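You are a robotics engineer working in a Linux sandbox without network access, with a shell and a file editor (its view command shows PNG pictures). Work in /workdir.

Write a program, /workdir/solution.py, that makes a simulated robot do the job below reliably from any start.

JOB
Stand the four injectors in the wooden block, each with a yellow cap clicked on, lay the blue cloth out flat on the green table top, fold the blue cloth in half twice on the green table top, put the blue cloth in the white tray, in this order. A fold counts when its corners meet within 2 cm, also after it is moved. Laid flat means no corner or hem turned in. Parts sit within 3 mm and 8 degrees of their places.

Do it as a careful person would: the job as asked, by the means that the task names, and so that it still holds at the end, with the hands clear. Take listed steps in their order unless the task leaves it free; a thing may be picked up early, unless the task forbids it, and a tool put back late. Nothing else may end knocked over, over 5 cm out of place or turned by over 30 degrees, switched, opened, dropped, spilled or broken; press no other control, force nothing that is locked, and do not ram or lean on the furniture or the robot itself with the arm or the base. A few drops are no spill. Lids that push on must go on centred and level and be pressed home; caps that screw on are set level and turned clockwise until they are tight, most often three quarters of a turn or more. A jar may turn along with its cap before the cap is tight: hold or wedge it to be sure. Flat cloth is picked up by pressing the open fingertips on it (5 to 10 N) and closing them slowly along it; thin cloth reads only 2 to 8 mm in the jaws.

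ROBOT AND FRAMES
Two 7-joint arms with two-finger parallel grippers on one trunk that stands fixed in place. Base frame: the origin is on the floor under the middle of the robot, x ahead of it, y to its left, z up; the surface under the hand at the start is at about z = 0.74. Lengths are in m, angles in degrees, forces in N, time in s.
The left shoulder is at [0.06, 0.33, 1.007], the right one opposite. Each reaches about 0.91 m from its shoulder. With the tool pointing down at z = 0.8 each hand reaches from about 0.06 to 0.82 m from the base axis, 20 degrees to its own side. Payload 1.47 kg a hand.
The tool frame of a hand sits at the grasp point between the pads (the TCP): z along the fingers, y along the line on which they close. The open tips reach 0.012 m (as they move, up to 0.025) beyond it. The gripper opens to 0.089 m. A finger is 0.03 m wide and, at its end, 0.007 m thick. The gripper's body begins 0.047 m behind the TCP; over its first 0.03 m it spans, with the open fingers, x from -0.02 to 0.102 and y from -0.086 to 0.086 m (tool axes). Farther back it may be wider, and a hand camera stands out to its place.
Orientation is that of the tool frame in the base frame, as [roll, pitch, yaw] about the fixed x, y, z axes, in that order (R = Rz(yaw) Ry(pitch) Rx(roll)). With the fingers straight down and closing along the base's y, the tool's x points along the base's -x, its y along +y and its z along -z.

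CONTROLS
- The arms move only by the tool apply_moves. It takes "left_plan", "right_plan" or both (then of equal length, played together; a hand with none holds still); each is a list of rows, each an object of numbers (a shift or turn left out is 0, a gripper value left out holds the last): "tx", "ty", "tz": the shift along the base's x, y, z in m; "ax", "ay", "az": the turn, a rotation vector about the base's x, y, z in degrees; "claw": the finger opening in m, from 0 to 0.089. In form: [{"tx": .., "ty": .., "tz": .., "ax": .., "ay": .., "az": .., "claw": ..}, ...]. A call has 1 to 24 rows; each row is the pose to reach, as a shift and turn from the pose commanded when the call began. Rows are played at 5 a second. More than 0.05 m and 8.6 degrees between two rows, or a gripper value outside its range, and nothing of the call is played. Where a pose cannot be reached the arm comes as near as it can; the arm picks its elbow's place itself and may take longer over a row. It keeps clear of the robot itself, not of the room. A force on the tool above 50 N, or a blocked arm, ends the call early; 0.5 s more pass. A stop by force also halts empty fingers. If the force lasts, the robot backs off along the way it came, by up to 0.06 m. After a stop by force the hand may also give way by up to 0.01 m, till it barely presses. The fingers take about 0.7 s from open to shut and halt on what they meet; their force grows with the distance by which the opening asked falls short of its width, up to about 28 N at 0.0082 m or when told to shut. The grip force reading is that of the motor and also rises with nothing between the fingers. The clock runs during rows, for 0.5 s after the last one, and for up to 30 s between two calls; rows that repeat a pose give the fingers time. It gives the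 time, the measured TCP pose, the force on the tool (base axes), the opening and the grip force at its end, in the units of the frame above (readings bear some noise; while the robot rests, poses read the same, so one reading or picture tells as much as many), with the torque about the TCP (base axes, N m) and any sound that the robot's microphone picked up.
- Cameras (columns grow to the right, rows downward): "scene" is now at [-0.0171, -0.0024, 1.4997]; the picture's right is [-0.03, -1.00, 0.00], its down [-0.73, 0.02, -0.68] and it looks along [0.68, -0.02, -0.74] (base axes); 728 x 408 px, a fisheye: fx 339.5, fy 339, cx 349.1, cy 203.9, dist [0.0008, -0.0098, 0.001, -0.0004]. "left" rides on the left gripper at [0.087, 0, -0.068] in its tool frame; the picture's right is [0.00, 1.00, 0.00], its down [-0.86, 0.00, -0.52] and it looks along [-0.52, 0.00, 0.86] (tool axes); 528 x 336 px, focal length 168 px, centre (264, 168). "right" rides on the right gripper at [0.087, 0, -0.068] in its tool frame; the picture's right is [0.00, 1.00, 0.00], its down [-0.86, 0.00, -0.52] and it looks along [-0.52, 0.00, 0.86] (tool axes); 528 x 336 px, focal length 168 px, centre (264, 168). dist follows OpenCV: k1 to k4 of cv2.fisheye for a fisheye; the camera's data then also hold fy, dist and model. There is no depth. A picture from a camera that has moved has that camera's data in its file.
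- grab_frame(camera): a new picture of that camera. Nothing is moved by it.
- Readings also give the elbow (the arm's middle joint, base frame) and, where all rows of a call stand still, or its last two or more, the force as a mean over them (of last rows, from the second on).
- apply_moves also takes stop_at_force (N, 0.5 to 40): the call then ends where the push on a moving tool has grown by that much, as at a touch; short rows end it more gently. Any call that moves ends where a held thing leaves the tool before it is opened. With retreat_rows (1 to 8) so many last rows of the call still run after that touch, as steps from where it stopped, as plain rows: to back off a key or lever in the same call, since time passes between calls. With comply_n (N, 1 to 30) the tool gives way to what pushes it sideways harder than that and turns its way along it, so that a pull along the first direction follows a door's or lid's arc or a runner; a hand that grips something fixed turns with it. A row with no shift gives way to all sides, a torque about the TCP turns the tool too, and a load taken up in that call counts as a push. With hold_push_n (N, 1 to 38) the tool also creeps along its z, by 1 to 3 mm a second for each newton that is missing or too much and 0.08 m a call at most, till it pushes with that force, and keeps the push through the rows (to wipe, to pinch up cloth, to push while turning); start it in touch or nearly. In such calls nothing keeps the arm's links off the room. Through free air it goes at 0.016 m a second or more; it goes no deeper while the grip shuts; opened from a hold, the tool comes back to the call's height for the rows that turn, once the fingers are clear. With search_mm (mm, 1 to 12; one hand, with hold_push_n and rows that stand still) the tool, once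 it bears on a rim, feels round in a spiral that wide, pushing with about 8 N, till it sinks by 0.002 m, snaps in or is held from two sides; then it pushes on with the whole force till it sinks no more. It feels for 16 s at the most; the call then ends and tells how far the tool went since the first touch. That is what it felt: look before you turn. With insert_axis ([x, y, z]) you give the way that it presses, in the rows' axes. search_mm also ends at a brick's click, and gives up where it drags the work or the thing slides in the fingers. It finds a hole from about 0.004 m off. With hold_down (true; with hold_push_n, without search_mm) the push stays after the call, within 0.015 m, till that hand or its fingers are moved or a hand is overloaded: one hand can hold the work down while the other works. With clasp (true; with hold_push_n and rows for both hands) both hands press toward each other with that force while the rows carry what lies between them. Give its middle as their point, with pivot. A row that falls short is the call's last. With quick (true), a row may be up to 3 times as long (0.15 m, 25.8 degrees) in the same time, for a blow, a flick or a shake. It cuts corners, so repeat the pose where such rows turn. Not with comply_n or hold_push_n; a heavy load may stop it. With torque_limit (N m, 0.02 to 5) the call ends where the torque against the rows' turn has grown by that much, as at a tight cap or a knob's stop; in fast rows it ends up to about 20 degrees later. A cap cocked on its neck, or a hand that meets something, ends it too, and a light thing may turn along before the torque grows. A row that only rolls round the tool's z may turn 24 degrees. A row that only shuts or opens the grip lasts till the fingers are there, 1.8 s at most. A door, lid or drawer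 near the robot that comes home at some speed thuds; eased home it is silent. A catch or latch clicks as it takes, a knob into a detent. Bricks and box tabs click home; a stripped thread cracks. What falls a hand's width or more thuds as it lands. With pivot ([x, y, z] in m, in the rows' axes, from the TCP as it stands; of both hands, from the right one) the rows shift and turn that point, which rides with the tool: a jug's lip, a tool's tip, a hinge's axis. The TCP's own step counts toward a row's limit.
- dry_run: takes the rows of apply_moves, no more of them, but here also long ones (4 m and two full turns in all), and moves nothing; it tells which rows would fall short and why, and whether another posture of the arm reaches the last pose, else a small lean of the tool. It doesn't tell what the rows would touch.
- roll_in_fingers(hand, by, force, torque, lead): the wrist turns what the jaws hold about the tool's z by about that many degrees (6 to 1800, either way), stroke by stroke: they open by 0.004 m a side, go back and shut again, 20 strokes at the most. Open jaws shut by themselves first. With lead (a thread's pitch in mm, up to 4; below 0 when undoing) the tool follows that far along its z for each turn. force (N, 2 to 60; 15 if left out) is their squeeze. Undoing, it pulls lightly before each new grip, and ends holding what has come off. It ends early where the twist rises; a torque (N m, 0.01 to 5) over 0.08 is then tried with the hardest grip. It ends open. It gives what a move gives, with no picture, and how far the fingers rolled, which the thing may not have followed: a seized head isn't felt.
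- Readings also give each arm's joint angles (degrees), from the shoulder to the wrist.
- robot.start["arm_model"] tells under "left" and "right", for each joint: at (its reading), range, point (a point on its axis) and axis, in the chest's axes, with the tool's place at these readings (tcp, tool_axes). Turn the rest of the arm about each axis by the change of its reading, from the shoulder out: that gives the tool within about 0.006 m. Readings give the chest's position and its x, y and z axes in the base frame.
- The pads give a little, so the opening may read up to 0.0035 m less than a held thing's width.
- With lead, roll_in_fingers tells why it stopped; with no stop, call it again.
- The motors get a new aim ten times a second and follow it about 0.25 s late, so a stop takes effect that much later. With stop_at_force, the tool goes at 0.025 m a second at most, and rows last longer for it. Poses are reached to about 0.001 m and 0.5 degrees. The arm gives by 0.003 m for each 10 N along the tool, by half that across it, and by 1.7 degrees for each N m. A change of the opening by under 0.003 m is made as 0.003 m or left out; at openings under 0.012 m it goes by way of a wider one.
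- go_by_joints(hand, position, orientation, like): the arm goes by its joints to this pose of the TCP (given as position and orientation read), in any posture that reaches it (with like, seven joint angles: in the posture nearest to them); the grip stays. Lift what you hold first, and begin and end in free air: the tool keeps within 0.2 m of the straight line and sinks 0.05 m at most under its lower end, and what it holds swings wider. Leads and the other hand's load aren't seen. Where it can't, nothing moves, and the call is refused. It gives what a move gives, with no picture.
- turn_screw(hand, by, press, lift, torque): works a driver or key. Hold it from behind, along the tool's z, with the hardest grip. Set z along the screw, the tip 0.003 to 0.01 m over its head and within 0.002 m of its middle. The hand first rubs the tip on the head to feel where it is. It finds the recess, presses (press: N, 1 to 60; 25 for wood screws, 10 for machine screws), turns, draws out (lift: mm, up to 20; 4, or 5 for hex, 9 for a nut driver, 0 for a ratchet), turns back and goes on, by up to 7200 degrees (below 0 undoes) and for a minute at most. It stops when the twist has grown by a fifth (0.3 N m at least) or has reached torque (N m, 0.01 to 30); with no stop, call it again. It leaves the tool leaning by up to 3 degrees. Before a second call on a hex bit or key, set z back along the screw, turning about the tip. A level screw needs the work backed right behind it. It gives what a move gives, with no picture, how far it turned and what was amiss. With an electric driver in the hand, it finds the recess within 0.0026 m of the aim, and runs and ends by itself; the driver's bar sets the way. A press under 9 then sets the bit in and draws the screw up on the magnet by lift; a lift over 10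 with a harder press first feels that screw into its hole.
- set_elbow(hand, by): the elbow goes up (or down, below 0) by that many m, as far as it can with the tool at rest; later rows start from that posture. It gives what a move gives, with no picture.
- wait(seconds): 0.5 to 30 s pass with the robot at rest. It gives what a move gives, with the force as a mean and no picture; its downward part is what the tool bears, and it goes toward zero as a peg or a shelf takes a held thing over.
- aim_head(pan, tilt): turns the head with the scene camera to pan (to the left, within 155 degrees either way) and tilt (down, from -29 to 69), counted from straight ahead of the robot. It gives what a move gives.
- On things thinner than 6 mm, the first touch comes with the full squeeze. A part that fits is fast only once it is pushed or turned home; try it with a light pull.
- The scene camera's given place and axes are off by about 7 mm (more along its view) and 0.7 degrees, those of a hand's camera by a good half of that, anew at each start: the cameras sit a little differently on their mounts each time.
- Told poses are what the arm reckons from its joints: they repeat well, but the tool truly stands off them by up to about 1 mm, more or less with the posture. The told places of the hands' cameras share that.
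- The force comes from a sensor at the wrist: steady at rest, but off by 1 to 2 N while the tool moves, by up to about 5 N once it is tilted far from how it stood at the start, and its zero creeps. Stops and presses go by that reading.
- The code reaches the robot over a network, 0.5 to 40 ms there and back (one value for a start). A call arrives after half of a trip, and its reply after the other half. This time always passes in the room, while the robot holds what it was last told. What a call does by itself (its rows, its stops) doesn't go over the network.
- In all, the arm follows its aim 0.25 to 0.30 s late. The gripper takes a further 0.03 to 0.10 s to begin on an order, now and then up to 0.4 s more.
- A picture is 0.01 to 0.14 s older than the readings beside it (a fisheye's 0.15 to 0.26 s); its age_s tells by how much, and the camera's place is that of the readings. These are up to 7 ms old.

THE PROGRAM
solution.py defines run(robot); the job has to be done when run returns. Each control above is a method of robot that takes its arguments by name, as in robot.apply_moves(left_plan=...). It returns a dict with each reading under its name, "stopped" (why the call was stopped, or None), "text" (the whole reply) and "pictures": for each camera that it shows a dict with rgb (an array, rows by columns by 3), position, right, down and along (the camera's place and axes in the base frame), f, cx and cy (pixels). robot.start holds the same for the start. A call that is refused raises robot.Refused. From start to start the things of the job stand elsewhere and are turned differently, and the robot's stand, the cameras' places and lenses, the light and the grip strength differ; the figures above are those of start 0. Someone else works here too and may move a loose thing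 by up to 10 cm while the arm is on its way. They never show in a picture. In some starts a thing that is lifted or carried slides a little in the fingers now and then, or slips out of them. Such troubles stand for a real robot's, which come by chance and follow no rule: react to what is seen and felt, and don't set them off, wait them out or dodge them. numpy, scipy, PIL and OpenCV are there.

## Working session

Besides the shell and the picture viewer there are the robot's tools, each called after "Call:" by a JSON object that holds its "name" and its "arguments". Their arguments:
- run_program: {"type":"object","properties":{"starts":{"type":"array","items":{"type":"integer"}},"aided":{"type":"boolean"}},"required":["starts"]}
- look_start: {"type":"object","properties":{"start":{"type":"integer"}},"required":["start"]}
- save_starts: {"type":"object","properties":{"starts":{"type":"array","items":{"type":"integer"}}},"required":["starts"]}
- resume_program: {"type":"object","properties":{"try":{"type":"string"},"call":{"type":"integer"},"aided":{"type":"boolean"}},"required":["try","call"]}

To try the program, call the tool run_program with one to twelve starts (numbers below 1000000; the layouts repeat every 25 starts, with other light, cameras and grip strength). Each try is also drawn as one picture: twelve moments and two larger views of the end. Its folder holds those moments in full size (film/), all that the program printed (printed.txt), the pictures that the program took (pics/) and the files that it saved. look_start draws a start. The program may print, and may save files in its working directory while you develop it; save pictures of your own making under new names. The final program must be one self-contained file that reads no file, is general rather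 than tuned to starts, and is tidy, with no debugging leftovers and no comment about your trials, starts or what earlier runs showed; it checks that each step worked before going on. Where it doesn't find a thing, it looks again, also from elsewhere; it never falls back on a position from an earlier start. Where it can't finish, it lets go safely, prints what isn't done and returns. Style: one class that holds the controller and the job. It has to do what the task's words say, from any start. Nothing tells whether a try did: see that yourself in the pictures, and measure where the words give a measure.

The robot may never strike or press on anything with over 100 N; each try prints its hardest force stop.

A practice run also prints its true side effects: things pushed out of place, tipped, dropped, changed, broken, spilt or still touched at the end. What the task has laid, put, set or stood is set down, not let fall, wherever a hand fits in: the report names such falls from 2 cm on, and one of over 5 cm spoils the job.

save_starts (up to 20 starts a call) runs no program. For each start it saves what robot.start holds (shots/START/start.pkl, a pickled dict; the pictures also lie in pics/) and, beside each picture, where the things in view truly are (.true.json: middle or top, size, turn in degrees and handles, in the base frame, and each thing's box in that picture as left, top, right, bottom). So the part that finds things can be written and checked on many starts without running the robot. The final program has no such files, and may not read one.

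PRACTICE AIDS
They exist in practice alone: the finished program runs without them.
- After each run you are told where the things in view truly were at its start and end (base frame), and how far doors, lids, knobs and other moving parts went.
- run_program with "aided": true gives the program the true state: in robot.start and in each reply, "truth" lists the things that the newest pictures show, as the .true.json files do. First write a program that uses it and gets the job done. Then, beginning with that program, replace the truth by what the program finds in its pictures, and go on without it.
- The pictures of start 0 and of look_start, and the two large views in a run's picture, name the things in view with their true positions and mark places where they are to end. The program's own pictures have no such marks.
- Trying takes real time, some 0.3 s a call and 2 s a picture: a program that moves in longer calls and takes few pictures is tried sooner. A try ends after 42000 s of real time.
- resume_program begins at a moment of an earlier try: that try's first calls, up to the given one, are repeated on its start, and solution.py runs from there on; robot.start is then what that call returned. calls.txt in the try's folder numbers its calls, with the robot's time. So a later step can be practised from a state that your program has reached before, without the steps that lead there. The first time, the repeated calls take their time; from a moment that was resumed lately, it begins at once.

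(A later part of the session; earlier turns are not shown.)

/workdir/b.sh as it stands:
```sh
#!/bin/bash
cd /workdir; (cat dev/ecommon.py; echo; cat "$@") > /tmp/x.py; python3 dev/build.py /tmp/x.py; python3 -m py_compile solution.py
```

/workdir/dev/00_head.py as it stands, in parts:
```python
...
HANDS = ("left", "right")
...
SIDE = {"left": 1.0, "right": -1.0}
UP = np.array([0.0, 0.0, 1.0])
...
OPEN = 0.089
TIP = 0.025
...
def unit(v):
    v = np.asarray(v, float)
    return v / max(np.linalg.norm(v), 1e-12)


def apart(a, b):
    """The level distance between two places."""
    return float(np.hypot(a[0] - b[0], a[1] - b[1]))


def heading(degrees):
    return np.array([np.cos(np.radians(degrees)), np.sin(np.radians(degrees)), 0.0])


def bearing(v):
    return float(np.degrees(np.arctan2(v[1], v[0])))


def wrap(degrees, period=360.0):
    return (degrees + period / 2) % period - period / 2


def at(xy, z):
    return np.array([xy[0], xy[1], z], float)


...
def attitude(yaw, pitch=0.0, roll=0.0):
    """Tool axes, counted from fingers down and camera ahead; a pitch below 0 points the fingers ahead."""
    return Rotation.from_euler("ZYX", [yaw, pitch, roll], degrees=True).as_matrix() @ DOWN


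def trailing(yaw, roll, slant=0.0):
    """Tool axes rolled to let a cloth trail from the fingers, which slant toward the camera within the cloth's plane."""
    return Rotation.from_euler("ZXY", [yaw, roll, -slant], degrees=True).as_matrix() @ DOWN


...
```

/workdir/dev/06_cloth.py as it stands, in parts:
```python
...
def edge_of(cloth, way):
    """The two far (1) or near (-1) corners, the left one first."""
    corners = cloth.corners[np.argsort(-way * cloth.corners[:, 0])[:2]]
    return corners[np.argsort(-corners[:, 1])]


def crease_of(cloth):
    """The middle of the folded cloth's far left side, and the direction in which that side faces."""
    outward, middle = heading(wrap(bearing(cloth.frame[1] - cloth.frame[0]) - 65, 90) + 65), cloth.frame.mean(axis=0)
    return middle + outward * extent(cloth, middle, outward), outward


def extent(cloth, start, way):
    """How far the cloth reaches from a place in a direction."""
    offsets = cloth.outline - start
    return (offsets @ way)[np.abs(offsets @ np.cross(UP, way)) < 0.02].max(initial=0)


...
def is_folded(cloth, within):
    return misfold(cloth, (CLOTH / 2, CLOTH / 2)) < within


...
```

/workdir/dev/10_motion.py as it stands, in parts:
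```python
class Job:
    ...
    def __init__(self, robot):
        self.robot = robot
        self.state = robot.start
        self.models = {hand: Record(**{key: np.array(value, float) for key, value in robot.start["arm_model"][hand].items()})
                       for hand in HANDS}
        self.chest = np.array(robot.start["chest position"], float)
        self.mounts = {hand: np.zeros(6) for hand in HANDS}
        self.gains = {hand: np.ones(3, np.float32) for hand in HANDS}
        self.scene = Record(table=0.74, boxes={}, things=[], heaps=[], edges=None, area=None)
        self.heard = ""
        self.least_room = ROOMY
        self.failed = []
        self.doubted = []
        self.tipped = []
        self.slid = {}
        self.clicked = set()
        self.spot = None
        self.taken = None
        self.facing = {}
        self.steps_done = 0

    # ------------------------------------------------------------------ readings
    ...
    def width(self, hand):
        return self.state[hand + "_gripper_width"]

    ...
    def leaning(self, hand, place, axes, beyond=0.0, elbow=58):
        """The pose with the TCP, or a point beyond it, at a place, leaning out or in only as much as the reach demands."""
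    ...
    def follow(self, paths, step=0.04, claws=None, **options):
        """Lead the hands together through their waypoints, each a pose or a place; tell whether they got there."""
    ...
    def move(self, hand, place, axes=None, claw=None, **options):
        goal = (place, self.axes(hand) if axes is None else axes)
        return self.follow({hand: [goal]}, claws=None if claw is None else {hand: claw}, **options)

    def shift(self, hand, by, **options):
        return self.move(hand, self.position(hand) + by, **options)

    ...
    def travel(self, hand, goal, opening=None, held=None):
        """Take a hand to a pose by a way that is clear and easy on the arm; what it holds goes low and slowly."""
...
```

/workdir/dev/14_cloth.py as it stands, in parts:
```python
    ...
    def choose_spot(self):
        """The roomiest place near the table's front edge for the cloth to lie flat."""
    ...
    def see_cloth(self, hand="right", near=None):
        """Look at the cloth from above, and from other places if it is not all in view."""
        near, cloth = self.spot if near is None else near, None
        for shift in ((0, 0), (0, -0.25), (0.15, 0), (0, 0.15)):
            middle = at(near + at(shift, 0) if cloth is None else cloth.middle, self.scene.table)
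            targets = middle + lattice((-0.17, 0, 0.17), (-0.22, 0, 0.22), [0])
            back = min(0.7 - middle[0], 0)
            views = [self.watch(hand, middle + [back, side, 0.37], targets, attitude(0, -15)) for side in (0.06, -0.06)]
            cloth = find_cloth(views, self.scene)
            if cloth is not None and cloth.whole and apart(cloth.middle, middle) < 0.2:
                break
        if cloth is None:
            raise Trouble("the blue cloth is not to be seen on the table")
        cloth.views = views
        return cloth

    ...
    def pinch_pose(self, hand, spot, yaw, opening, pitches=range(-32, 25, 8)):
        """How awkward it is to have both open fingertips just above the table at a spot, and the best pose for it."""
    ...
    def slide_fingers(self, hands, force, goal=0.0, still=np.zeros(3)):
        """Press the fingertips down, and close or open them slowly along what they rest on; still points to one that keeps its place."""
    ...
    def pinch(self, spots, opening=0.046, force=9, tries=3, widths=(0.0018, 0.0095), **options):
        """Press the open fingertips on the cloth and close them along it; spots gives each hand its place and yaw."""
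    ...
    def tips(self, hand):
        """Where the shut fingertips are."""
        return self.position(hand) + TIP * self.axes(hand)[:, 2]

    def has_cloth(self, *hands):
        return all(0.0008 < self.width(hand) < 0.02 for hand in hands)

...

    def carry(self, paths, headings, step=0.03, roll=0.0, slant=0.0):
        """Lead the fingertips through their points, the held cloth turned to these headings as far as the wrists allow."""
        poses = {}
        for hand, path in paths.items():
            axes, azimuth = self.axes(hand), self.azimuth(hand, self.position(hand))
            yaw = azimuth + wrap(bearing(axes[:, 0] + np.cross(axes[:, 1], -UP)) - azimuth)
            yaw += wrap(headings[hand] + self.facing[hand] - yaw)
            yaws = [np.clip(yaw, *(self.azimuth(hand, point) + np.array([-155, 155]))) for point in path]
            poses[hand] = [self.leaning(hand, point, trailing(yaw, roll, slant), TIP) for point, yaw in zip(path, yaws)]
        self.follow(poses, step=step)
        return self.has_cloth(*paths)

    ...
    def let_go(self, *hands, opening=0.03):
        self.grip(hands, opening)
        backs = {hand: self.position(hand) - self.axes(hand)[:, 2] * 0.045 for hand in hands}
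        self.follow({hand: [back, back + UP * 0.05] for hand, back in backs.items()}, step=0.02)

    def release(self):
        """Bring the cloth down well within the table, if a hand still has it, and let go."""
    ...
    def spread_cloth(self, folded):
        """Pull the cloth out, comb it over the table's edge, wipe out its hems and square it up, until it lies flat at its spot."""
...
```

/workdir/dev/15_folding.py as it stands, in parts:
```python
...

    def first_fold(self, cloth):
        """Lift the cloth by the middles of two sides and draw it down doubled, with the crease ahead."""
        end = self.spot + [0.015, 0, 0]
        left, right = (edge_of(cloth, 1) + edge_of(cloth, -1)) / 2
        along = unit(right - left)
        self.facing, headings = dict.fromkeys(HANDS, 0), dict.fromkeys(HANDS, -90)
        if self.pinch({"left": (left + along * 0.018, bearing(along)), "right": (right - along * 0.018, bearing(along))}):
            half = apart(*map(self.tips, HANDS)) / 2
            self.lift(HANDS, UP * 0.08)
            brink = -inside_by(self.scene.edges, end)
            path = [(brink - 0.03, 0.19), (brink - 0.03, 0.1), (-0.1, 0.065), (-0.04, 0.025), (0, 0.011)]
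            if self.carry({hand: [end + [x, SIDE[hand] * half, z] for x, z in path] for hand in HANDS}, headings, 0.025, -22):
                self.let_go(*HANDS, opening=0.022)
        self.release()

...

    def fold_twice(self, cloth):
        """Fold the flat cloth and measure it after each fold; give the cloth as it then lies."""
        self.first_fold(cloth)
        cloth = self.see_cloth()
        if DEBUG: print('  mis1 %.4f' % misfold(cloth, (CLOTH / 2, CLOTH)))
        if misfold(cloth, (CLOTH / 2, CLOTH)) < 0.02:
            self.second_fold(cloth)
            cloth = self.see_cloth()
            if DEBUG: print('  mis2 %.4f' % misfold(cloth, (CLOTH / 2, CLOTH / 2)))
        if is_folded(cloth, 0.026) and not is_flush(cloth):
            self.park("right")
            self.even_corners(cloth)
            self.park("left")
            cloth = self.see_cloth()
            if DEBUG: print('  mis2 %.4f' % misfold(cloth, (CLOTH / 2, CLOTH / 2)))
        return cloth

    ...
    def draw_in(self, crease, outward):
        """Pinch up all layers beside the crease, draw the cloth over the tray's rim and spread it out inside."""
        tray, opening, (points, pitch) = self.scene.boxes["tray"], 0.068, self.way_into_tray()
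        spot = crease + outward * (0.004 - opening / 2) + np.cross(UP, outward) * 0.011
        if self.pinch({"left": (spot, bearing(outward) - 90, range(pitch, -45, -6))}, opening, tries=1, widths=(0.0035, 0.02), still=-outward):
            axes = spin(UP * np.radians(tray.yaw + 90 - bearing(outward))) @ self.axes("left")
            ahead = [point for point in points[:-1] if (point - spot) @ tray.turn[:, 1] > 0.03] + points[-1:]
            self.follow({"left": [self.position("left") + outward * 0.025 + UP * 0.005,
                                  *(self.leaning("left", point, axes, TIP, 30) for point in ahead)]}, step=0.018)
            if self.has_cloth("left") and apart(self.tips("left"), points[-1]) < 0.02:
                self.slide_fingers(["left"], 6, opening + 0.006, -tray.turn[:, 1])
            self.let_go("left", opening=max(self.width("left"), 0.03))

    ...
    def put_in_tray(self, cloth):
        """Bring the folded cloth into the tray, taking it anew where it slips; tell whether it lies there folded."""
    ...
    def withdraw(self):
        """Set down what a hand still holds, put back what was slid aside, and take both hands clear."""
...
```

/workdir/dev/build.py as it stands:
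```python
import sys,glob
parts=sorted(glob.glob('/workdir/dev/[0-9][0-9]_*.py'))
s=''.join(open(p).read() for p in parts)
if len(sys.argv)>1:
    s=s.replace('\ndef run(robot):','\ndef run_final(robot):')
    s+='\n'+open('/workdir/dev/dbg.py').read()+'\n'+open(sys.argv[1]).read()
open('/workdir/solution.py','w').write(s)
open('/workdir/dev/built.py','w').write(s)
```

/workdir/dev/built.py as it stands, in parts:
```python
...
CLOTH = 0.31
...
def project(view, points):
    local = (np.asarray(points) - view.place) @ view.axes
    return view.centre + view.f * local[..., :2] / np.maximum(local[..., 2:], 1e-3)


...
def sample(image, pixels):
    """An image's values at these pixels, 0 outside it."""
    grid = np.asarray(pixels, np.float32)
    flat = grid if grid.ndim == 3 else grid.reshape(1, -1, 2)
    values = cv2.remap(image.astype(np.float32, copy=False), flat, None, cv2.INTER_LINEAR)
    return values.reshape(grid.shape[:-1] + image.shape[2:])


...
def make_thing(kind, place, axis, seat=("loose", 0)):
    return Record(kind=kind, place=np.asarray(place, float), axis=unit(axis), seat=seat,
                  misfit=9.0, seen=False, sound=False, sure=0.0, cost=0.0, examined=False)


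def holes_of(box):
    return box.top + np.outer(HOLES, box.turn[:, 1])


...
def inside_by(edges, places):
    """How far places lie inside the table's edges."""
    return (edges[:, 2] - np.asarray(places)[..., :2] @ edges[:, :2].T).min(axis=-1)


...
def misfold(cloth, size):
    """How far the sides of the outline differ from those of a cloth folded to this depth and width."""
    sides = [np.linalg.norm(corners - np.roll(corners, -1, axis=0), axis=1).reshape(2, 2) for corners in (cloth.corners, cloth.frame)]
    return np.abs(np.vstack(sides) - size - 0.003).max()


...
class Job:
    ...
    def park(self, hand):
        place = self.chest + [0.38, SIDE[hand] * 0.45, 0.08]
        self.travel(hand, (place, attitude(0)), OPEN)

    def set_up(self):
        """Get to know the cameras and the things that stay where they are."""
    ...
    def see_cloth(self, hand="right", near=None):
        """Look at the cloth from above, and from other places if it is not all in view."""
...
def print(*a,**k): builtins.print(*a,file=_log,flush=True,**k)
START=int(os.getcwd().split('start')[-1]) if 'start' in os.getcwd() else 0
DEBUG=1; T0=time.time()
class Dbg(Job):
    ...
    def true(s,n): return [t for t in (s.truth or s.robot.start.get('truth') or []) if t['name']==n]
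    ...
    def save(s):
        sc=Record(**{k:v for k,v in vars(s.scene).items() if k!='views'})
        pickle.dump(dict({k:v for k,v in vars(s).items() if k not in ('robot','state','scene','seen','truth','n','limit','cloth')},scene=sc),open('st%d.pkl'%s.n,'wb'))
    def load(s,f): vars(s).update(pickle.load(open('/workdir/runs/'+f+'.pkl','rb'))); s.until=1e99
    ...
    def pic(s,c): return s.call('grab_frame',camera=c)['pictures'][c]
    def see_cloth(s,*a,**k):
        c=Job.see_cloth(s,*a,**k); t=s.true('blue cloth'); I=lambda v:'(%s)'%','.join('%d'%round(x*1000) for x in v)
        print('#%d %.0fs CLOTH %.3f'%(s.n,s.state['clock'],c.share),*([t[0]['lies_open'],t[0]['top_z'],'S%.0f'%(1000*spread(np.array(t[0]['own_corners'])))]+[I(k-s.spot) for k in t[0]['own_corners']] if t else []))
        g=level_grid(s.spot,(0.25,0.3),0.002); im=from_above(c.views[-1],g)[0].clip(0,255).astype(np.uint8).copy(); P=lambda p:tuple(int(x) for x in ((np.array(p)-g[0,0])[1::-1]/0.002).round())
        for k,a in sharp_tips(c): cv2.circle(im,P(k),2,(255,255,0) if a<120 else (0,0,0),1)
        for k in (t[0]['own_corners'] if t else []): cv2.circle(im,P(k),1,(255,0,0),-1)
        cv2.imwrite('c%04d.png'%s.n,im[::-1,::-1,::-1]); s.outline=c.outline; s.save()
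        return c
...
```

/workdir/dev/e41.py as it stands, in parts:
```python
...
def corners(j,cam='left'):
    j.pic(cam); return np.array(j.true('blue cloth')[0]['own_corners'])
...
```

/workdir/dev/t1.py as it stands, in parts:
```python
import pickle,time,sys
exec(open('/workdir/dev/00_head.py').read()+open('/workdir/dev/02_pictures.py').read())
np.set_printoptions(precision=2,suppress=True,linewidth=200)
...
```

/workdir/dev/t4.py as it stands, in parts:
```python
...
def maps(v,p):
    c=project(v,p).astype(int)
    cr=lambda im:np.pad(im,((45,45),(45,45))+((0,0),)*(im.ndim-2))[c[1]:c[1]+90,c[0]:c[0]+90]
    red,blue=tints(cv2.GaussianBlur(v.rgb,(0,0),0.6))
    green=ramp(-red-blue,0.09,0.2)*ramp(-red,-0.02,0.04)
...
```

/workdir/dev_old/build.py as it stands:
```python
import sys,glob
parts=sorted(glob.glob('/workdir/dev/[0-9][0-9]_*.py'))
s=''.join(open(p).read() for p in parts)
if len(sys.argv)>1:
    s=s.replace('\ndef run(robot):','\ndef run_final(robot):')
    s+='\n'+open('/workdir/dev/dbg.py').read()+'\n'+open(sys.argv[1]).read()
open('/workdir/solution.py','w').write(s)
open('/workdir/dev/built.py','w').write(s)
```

```bash
cd /workdir && python3 - <<'EOF'
import re
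p='dev/15_folding.py'; s=open(p).read()
a=s.index('    def first_fold'); b=s.index('    def fold_twice')
new='''    def lay_doubled(self, end, pitches=(0, 0)):
        """Let the cloth hang doubled from both hands in front of the table, and draw it on over the edge with its crease ahead."""
        left, right = map(self.tips, HANDS)
        middle, start, half = at((left + right) / 2, end[2]), bearing(right - left), apart(left, right) / 2
        brink = -inside_by(self.scene.edges, end)
        path = [(brink - 0.03, 0.19), (brink - 0.03, 0.1), (-0.1, 0.065), (-0.04, 0.025), (0, 0.011)]
        stations = [(middle + UP * 0.09, start, 0), *((middle + UP * 0.18, yaw, 0) for yaw in np.arange(start, -80, -15)),
                    *((end + [x, 0, z], -90, -22) for x, z in path)]
        self.follow({hand: [self.leaning(hand, point - heading(yaw) * SIDE[hand] * half, trailing(yaw, roll, pitch), TIP) for point, yaw, roll in stations]
                     for hand, pitch in zip(HANDS, pitches)}, step=0.024)
        if DEBUG: print('  #%d laid' % self.n, *[((self.tips(hand) - end) * 1000).round() for hand in HANDS], self.width("left"), self.width("right"))
        if self.has_cloth(*HANDS) and self.tips("left")[2] < self.scene.table + 0.03:
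            self.let_go(*HANDS, opening=0.023)

    def first_fold(self, cloth):
        """Lift the cloth by the middles of two sides and lay it down doubled."""
        left, right = (edge_of(cloth, 1) + edge_of(cloth, -1)) / 2
        along = unit(right - left)
        if self.pinch({"left": (left + along * 0.018, bearing(along)), "right": (right - along * 0.018, bearing(along))}):
            self.lay_doubled(self.spot + [0.015, 0, 0])
        self.release()

    def measure_strip(self, hand, spot, across):
        """Look at the doubled cloth from close above a spot; give the middle of the strip beside that spot, and its length."""
        view, line = self.view(hand), np.linspace(0.07, 0.19, 240)[:, None] * across
        starts = at(spot, self.scene.table + 0.003) + np.linspace(0.007, 0.023, 5)[:, None, None] * np.cross(across, UP) * SIDE[hand]
        left, right = (0.07 + 0.12 * (sample(view.maps["cloth"], project(view, starts + line * side)) > 0.5).mean() for side in (1, -1))
        if DEBUG: print('  #%d loop' % self.n, '%s%.1f/%.0f' % (hand[0], (left - right) * 500, (left + right) * 1000))
        return spot + across * (left - right) / 2, left + right

    def astride(self, hand, spot, across, opening, above=0.0, pitch=0):
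        """The pose with the fingertips on both sides of a spot of the strip, just above it or higher."""
        place, axes = self.pinch_pose(hand, spot + across * 0.0007, bearing(across) - 90, opening, [pitch])[1]
        return place + UP * above, axes

    def gather(self, hand, spot, across, opening, goal=0.0, pitch=0):
        """Push the strip together at a spot until the fingers are that far apart, and lift them a little; tell whether they hold both layers."""
        self.follow({hand: [self.astride(hand, spot, across, opening, above, pitch) for above in (0.05, 0.05, 0.0)]}, step=0.012, claws={hand: opening})
        if hand == "left":
            self.shift("right", -UP * 0.018, step=0.01)
        self.slide_fingers([hand], 9, goal)
        if goal:
            self.move(hand, *self.astride(hand, spot, across, goal, 0.006), claw=goal + 0.006)
        self.shift(hand, UP * (0.012 if hand == "left" else 0.03), step=0.01)
        if DEBUG: print('  #%d loop' % self.n, 'op%.0f w%.1f' % (opening * 1000, self.width(hand) * 1000))
        return 0.003 < self.width(hand) < 0.0095

    def take_middle(self, near, far, across):
        """Grip the doubled cloth at both ends of its middle line.

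        A low ridge comes first, so that even a limp cloth rises evenly. The right hand then takes it where the layers are joined
        and holds it up, which lets the left hand get both layers where they are loose.
        """
        ahead, pitch = np.cross(across, UP), np.interp(self.spot[0], (0.39, 0.49), (-15, -25))
        spot = 0.57 * near + 0.43 * far
        if not self.travel("right", self.astride("right", spot, across, OPEN, 0.06), OPEN):
            return False
        spot = self.measure_strip("right", spot, across)[0]
        self.gather("right", spot, across, 0.04, 0.028)
        spot = spot + ahead * ((far - spot) @ ahead - 0.02)
        self.shift("right", UP * 0.02)
        self.move("right", *self.astride("right", spot, across, 0.054, 0.06), claw=0.054)
        spot = self.measure_strip("right", spot, across)[0]
        if not self.gather("right", spot, across, 0.054):
            return False
        axes = attitude(bearing(ahead), pitch + 40)
        self.move("right", self.tips("right") - TIP * axes[:, 2], axes, step=0.01)
        spot = spot + ahead * ((near - spot) @ ahead + 0.035)
        place, axes = self.astride("left", spot, across, 0.06, 0.05, pitch)
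        if not (self.travel("left", (place + [0, 0.12, 0.03], axes), 0.06) and self.move("left", place, step=0.015)):
            return False
        spot, length = self.measure_strip("left", spot, across)
        return self.gather("left", spot, across, np.clip(length - 0.264, 0.036, 0.06), pitch=pitch)

    def second_fold(self, cloth):
        """Lift the doubled cloth by its middle and lay it down doubled again."""
        near, far = edge_of(cloth, -1), edge_of(cloth, 1)
        across = unit(near[0] - near[1] + far[0] - far[1])
        ahead, middle = np.cross(across, UP), cloth.corners.mean(axis=0)
        if self.take_middle(*(middle + way * extent(cloth, middle, way) for way in (-ahead, ahead)), across):
            self.lay_doubled(self.spot + [0.005, np.clip(-0.04 - self.spot[1], -0.06, 0), 0], (-25, 6))
        self.crease_heading = 0
        self.release()

'''
s=s[:a]+new+s[b:]
s=s.replace('''*(self.leaning("left", point, axes, TIP, 30) for point in ahead)]}, step=0.018)
''','''*(self.leaning("left", point, axes, TIP, 30) for point in ahead)]}, step=0.018)
            self.crease_heading = bearing(-self.axes("left")[:, 1]) - 10
''')
open(p,'w').write(s)
p='dev/14_cloth.py'; s=open(p).read()
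s=s.replace("def carry(self, paths, headings, step=0.03, roll=0.0, slant=0.0):","def carry(self, paths, headings):").replace("trailing(yaw, roll, slant)","attitude(yaw)").replace("self.follow(poses, step=step)","self.follow(poses, step=0.03)")
s=s.replace("        cloth.views = views\n","        cloth.views, cloth.crease_heading = views, self.crease_heading\n")
open('dev/keep_14_ctx19.txt','w').write(open(p).read()); open(p,'w').write(s)
p='dev/10_motion.py'; s=open(p).read()
s=s.replace("        self.facing = {}\n","        self.facing = {}\n        self.crease_heading = 0\n"); open(p,'w').write(s)
p='dev/06_cloth.py'; s=open(p).read()
s=s.replace('''"""The middle of the folded cloth's far left side, and the direction in which that side faces."""
    outward, middle = heading(wrap(bearing(cloth.frame[1] - cloth.frame[0]) - 65, 90) + 65), cloth.frame.mean(axis=0)''','''"""The middle of the side where the folded cloth has its last crease, and the direction in which that side faces."""
    turn = wrap(bearing(cloth.frame[1] - cloth.frame[0]) - cloth.crease_heading, 90)
    outward, middle = heading(cloth.crease_heading + turn), cloth.frame.mean(axis=0)''')
open(p,'w').write(s)
p='dev/00_head.py'; s=open(p).read()
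s=s.replace('''def trailing(yaw, roll, slant=0.0):
    """Tool axes rolled to let a cloth trail from the fingers, which slant toward the camera within the cloth's plane."""
    return Rotation.from_euler("ZXY", [yaw, roll, -slant], degrees=True)''','''def trailing(yaw, roll, pitch):
    """Tool axes rolled to let a cloth trail from the fingers, and pitched within the cloth's plane."""
    return Rotation.from_euler("ZXY", [yaw, roll, pitch], degrees=True)''')
open(p,'w').write(s)
EOF
grep -n "^DOWN" dev/00_head.py; grep -n "def wrap" -A4 dev/00_head.py
cat > dev/e57.py <<'EOF'
def K(j,tag,cam):
    j.pic(cam); t=j.true('blue cloth')
    if t:
        k=np.array(t[0]['own_corners']); ref=at(j.tips('left'),.74)
        if not hasattr(j,'order'): o=np.argsort(-k[:,1]); j.order=[*sorted(o[:2],key=lambda i:-k[i,2]),*sorted(o[2:],key=lambda i:k[i,2])]
        print('>#%d %-4s'%(j.n,tag),*['(%d,%d,%d)'%tuple(((p-ref)*1000).round()) for p in k[j.order]],'R',((j.tips('right')-j.tips('left'))*1000).round(),t[0]['top_z'])
class E(Dbg):
    def take_middle(s,*a):
        r=Dbg.take_middle(s,*a); K(s,'took','left'); s.save(); return r
def run(robot):
    j=E(robot); j.limit=700; j.until=T0+2900
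    try:
        j.set_up()
        j.scene.things=[make_thing('injector',h+UP*0.005,UP,(n,i)) for n in ('block','rack') for i,h in enumerate(holes_of(j.scene.boxes[n]))]
        j.scene.heaps=[]; j.park('left'); j.choose_spot()
        c=j.fold_twice(j.spread_cloth(False))
        if is_folded(c,0.02): print('> tray',j.put_in_tray(c))
        j.withdraw(); print('DONE',j.n)
    except Exception:
        import traceback; print('>',traceback.format_exc())
EOF
cat q.txt; cat dev/ecommon.py | head -20; ls runs/115_start255/*.pkl runs/115_start262/*.pkl | tr '\n' ' '; head -c 1500 dev/fake.py
```

```text
18:DOWN = np.diag([1.0, -1.0, -1.0])
52:def wrap(degrees, period=360.0):
53-    return (degrees + period / 2) % period - period / 2
54-
55-
56-def at(xy, z):
{251:('115',182),255:('115',253),262:('115',236)}
runs/115_start255/st119.pkl runs/115_start255/st135.pkl runs/115_start255/st151.pkl runs/115_start255/st166.pkl runs/115_start255/st192.pkl runs/115_start255/st206.pkl runs/115_start255/st220.pkl runs/115_start255/st234.pkl runs/115_start255/st253.pkl runs/115_start255/st306.pkl runs/115_start255/st73.pkl runs/115_start255/st86.pkl runs/115_start262/st103.pkl runs/115_start262/st119.pkl runs/115_start262/st135.pkl runs/115_start262/st150.pkl runs/115_start262/st186.pkl runs/115_start262/st203.pkl runs/115_start262/st217.pkl runs/115_start262/st236.pkl runs/115_start262/st290.pkl runs/115_start262/st73.pkl runs/115_start262/st87.pkl # kinematic stand-in: exec after off.py
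VERB=0
class Refused(Exception): pass
class Fake:
    Refused=Refused
    def __init__(s):
        s.start=R.start; s.j=Job(R); s.q={h:s.j.joints(h) for h in HANDS}; s.p={h:s.j.pose(h) for h in HANDS}; s.w={h:OPEN for h in HANDS}; s.t=0; s.n=0; s.scene=None; s.tag=''; s.rep={}
        for h in HANDS: s.q[h]=s.j.posture(h,*s.p[h])
    def note(s,k,v,big=True):
        d=s.rep.setdefault(s.tag,{}); d[k]=(max if big else min)(d.get(k,v),v)
    def reply(s,stopped=None,**k):
        s.n+=1; o=dict(text='',stopped=stopped,clock=s.t,**k)
        for h in HANDS:
            o.update({h+'_position':s.p[h][0],h+'_orientation':Rotation.from_matrix(s.p[h][1]).as_euler('xyz',degrees=True),h+'_joint angles':s.q[h],h+'_gripper_width':max(s.w[h],0.005),h+'_force':np.zeros(3)})
        return o
    def check(s):
        B={h:placed(gripper_points(round(s.w[h],3)),[s.p[h]])[0] for h in HANDS}
        if np.linalg.norm(s.p['left'][0]-s.p['right'][0])<0.45:
            from scipy.spatial import cKDTree
            g=cKDTree(B['left']).query(B['right'])[0].min(); s.note('gap',g,False)
            if g<0.012 and VERB: print('   gap',s.tag,g,[(s.p[h][0],A(s.p[h][1])) for h in HANDS])
        for h in HANDS:
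            q=s.q[h]; s.note('J4'+h[0],q[3]); s.note('J6'+h[0],q[5],False); s.note('J7'+h[0],abs(q[6])); s.note('J5'+h[0],abs(q[4]))
            if s.scene is not None and s.scene.boxes:
                sc=Record(**vars(s.scene)); t=sc.boxes['tray']; sc.b
```

```bash
cd /workdir && cat > dev/e58.py <<'EOF'
FROM=eval(open('/workdir/q.txt').read())
class E(Dbg):
    def gather(s,hand,spot,across,opening,goal=0.0,pitch=0):
        if goal: return
        return Dbg.gather(s,hand,spot,across,opening,goal,pitch)
def run(robot):
  try:
    j=E(robot); j.load('%s_start%d/st%d'%(FROM[START][0],START,FROM[START][1])); j.scene.views=[]
    j.park('left'); c=j.see_cloth(); print('  mis1 0.0'); j.second_fold(c); c=j.see_cloth(); print('  mis2 %.4f' % misfold(c, (CLOTH / 2, CLOTH / 2)))
    if is_folded(c,0.02): print('> tray',j.put_in_tray(c))
  except Exception:
    import traceback; print('>',traceback.format_exc())
EOF
./b.sh dev/e58.py
```

```text
(no output)
```

Call:
{"name": "resume_program", "arguments": {"try": "115_start262", "call": 247, "aided": true}}

```text
start 262: the program ran to its end; ended at 730 s after 104 calls; force stops 0; side effects: none; picture: runs/155_start262/film.png
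truly, at the start (base frame, m): tested injector middle [0.52, 0.394, 0.802], turned -90.0 degrees; tested injector middle [0.481, 0.395, 0.764], turned -161.0 degrees; tested injector middle [0.461, 0.345, 0.764], turned 0.0 degrees; tested injector middle [0.479, 0.264, 0.781], turned -53.0 degrees; yellow dust cap middle [0.346, 0.268, 0.759], turned -115.0 degrees; yellow dust cap middle [0.331, 0.433, 0.748], turned 0.0 degrees; yellow dust cap middle [0.31, 0.193, 0.747], turned -105.0 degrees; yellow dust cap middle [0.372, 0.409, 0.759], turned -101.0 degrees; blue cloth middle [0.447, -0.34, 0.76], its own corners [[0.555, -0.309, 0.747], [0.512, -0.403, 0.741], [0.356, -0.345, 0.741], [0.445, -0.255, 0.748]], 24% lying open; green table top top [0.62, 0.14, 0.74], turned -90.0 degrees; cloth tray top [0.723, 0.309, 0.744], turned -86.0 degrees; carrying block middle [0.418, 0.325, 0.777], turned -91.0 degrees; injector board middle [0.43, 0.325, 0.77], turned -90.0 degrees; white tray middle [0.723, 0.309, 0.751], turned -86.0 degrees; orange t-shirt middle [0.413, 0.605, 0.783], its own corners (two of the hem, then the upper outer ends) [[0.294, 0.605, 0.749], [0.452, 0.621, 0.745], [0.314, 0.489, 0.756], [0.336, 0.686, 0.749]], the middle of its top edge [0.541, 0.534, 0.746], 14% lying open; laundry tray middle [0.42, 0.597, 0.762], turned -90.0 degrees
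truly, at the end (base frame, m): tested injector middle [0.52, 0.394, 0.802], turned -90.0 degrees; tested injector middle [0.481, 0.395, 0.764], turned -161.0 degrees; tested injector middle [0.461, 0.345, 0.764], turned 0.0 degrees; tested injector middle [0.479, 0.264, 0.781], turned -53.0 degrees; yellow dust cap middle [0.31, 0.193, 0.747], turned -105.0 degrees; blue cloth middle [0.707, 0.305, 0.75], its own corners [[0.64, 0.233, 0.745], [0.64, 0.232, 0.747], [0.626, 0.233, 0.745], [0.633, 0.232, 0.75]], 25% lying open; green table top top [0.62, 0.14, 0.74], turned -90.0 degrees; cloth tray top [0.723, 0.309, 0.744], turned -86.0 degrees; white tray middle [0.723, 0.309, 0.751], turned -86.0 degrees; carrying block middle [0.418, 0.325, 0.777], turned -91.0 degrees; injector board middle [0.43, 0.325, 0.77], turned -90.0 degrees; folded orange t-shirt middle [0.744, 0.591, 0.769], turned -89.0 degrees
```

```bash
cd /workdir; ./h.sh 155; grep -v TEXT runs/155*/log.txt | cut -c1-200; grep TEXT runs/155*/log.txt | cut -c1-200 | head
```

```text
262 
  #7 m1 0  r0.3/313  r0.6/312  op54 w4.0  l-3.2/288  op36 w4.0 S16(0,16)(-1,2)(0,11) m2 17 w0.0079 | TRAY sp14 S13(-13,0)(-1,0)(-8,1) m 25 | TRAY sp15 S14(-14,0)(0,-1)(-7,-1) m 24
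#7 546s CLOTH 0.520 0.49 0.75 S307 (-126,153,3) (-126,153,1) (-124,-154,1) (-125,-154,7)
  mis1 0.0
  #10 loop r0.3/313
  #14 loop r0.6/312
  #18 loop op54 w4.0
  #23 loop l-3.2/288
  #28 loop op36 w4.0
  #30 laid [ 1. 50. 12.] [  1. -50.  11.] 0.0043 0.004
#40 618s CLOTH 0.273 0.27 0.759 S16 (-117,47,1) (-118,49,3) (-117,63,1) (-117,58,6)
  mis2 0.0168
#54 642s CLOTH 0.277 0.27 0.759 S16 (-117,47,1) (-118,49,3) (-117,63,1) (-117,58,6)
  tray spare -0.323 -0.145 over -0.212 mis 0.0190 [0.722  0.3081 0.762 ] 4.40397694822878
  #59 pinch {'left': (array([-0.027, -0.015,  0.008]), -94, 0.0079)}
#78 691s CLOTH 0.243 0.24 0.773 S13 (197,238,5) (196,238,7) (184,238,5) (189,239,11)
  tray spare 0.014 0.060 over 0.056 mis 0.0253 [0.7222 0.3081 0.762 ] 4.401711067886381
#86 702 nudge (197,241,5) (196,241,7) (183,241,5) (190,240,10) w 0.0343 0.0888
#92 709 nudge (196,243,5) (196,242,7) (182,243,5) (189,242,10) w 0.0347 0.0888
#104 730s CLOTH 0.249 0.25 0.771 S14 (196,243,5) (196,242,7) (182,243,5) (189,242,10)
  tray spare 0.015 0.055 over 0.052 mis 0.0235 [0.722  0.3082 0.762 ] 4.356121943908313
> tray False
  #43 TEXT left hand out of reach, approached as far as the arm can: row 1
  #66 TEXT left hand out of reach, approached as far as the arm can: row 1
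```

```bash
cd /workdir && ./b.sh dev/e57.py
```

```text
(no output)
```

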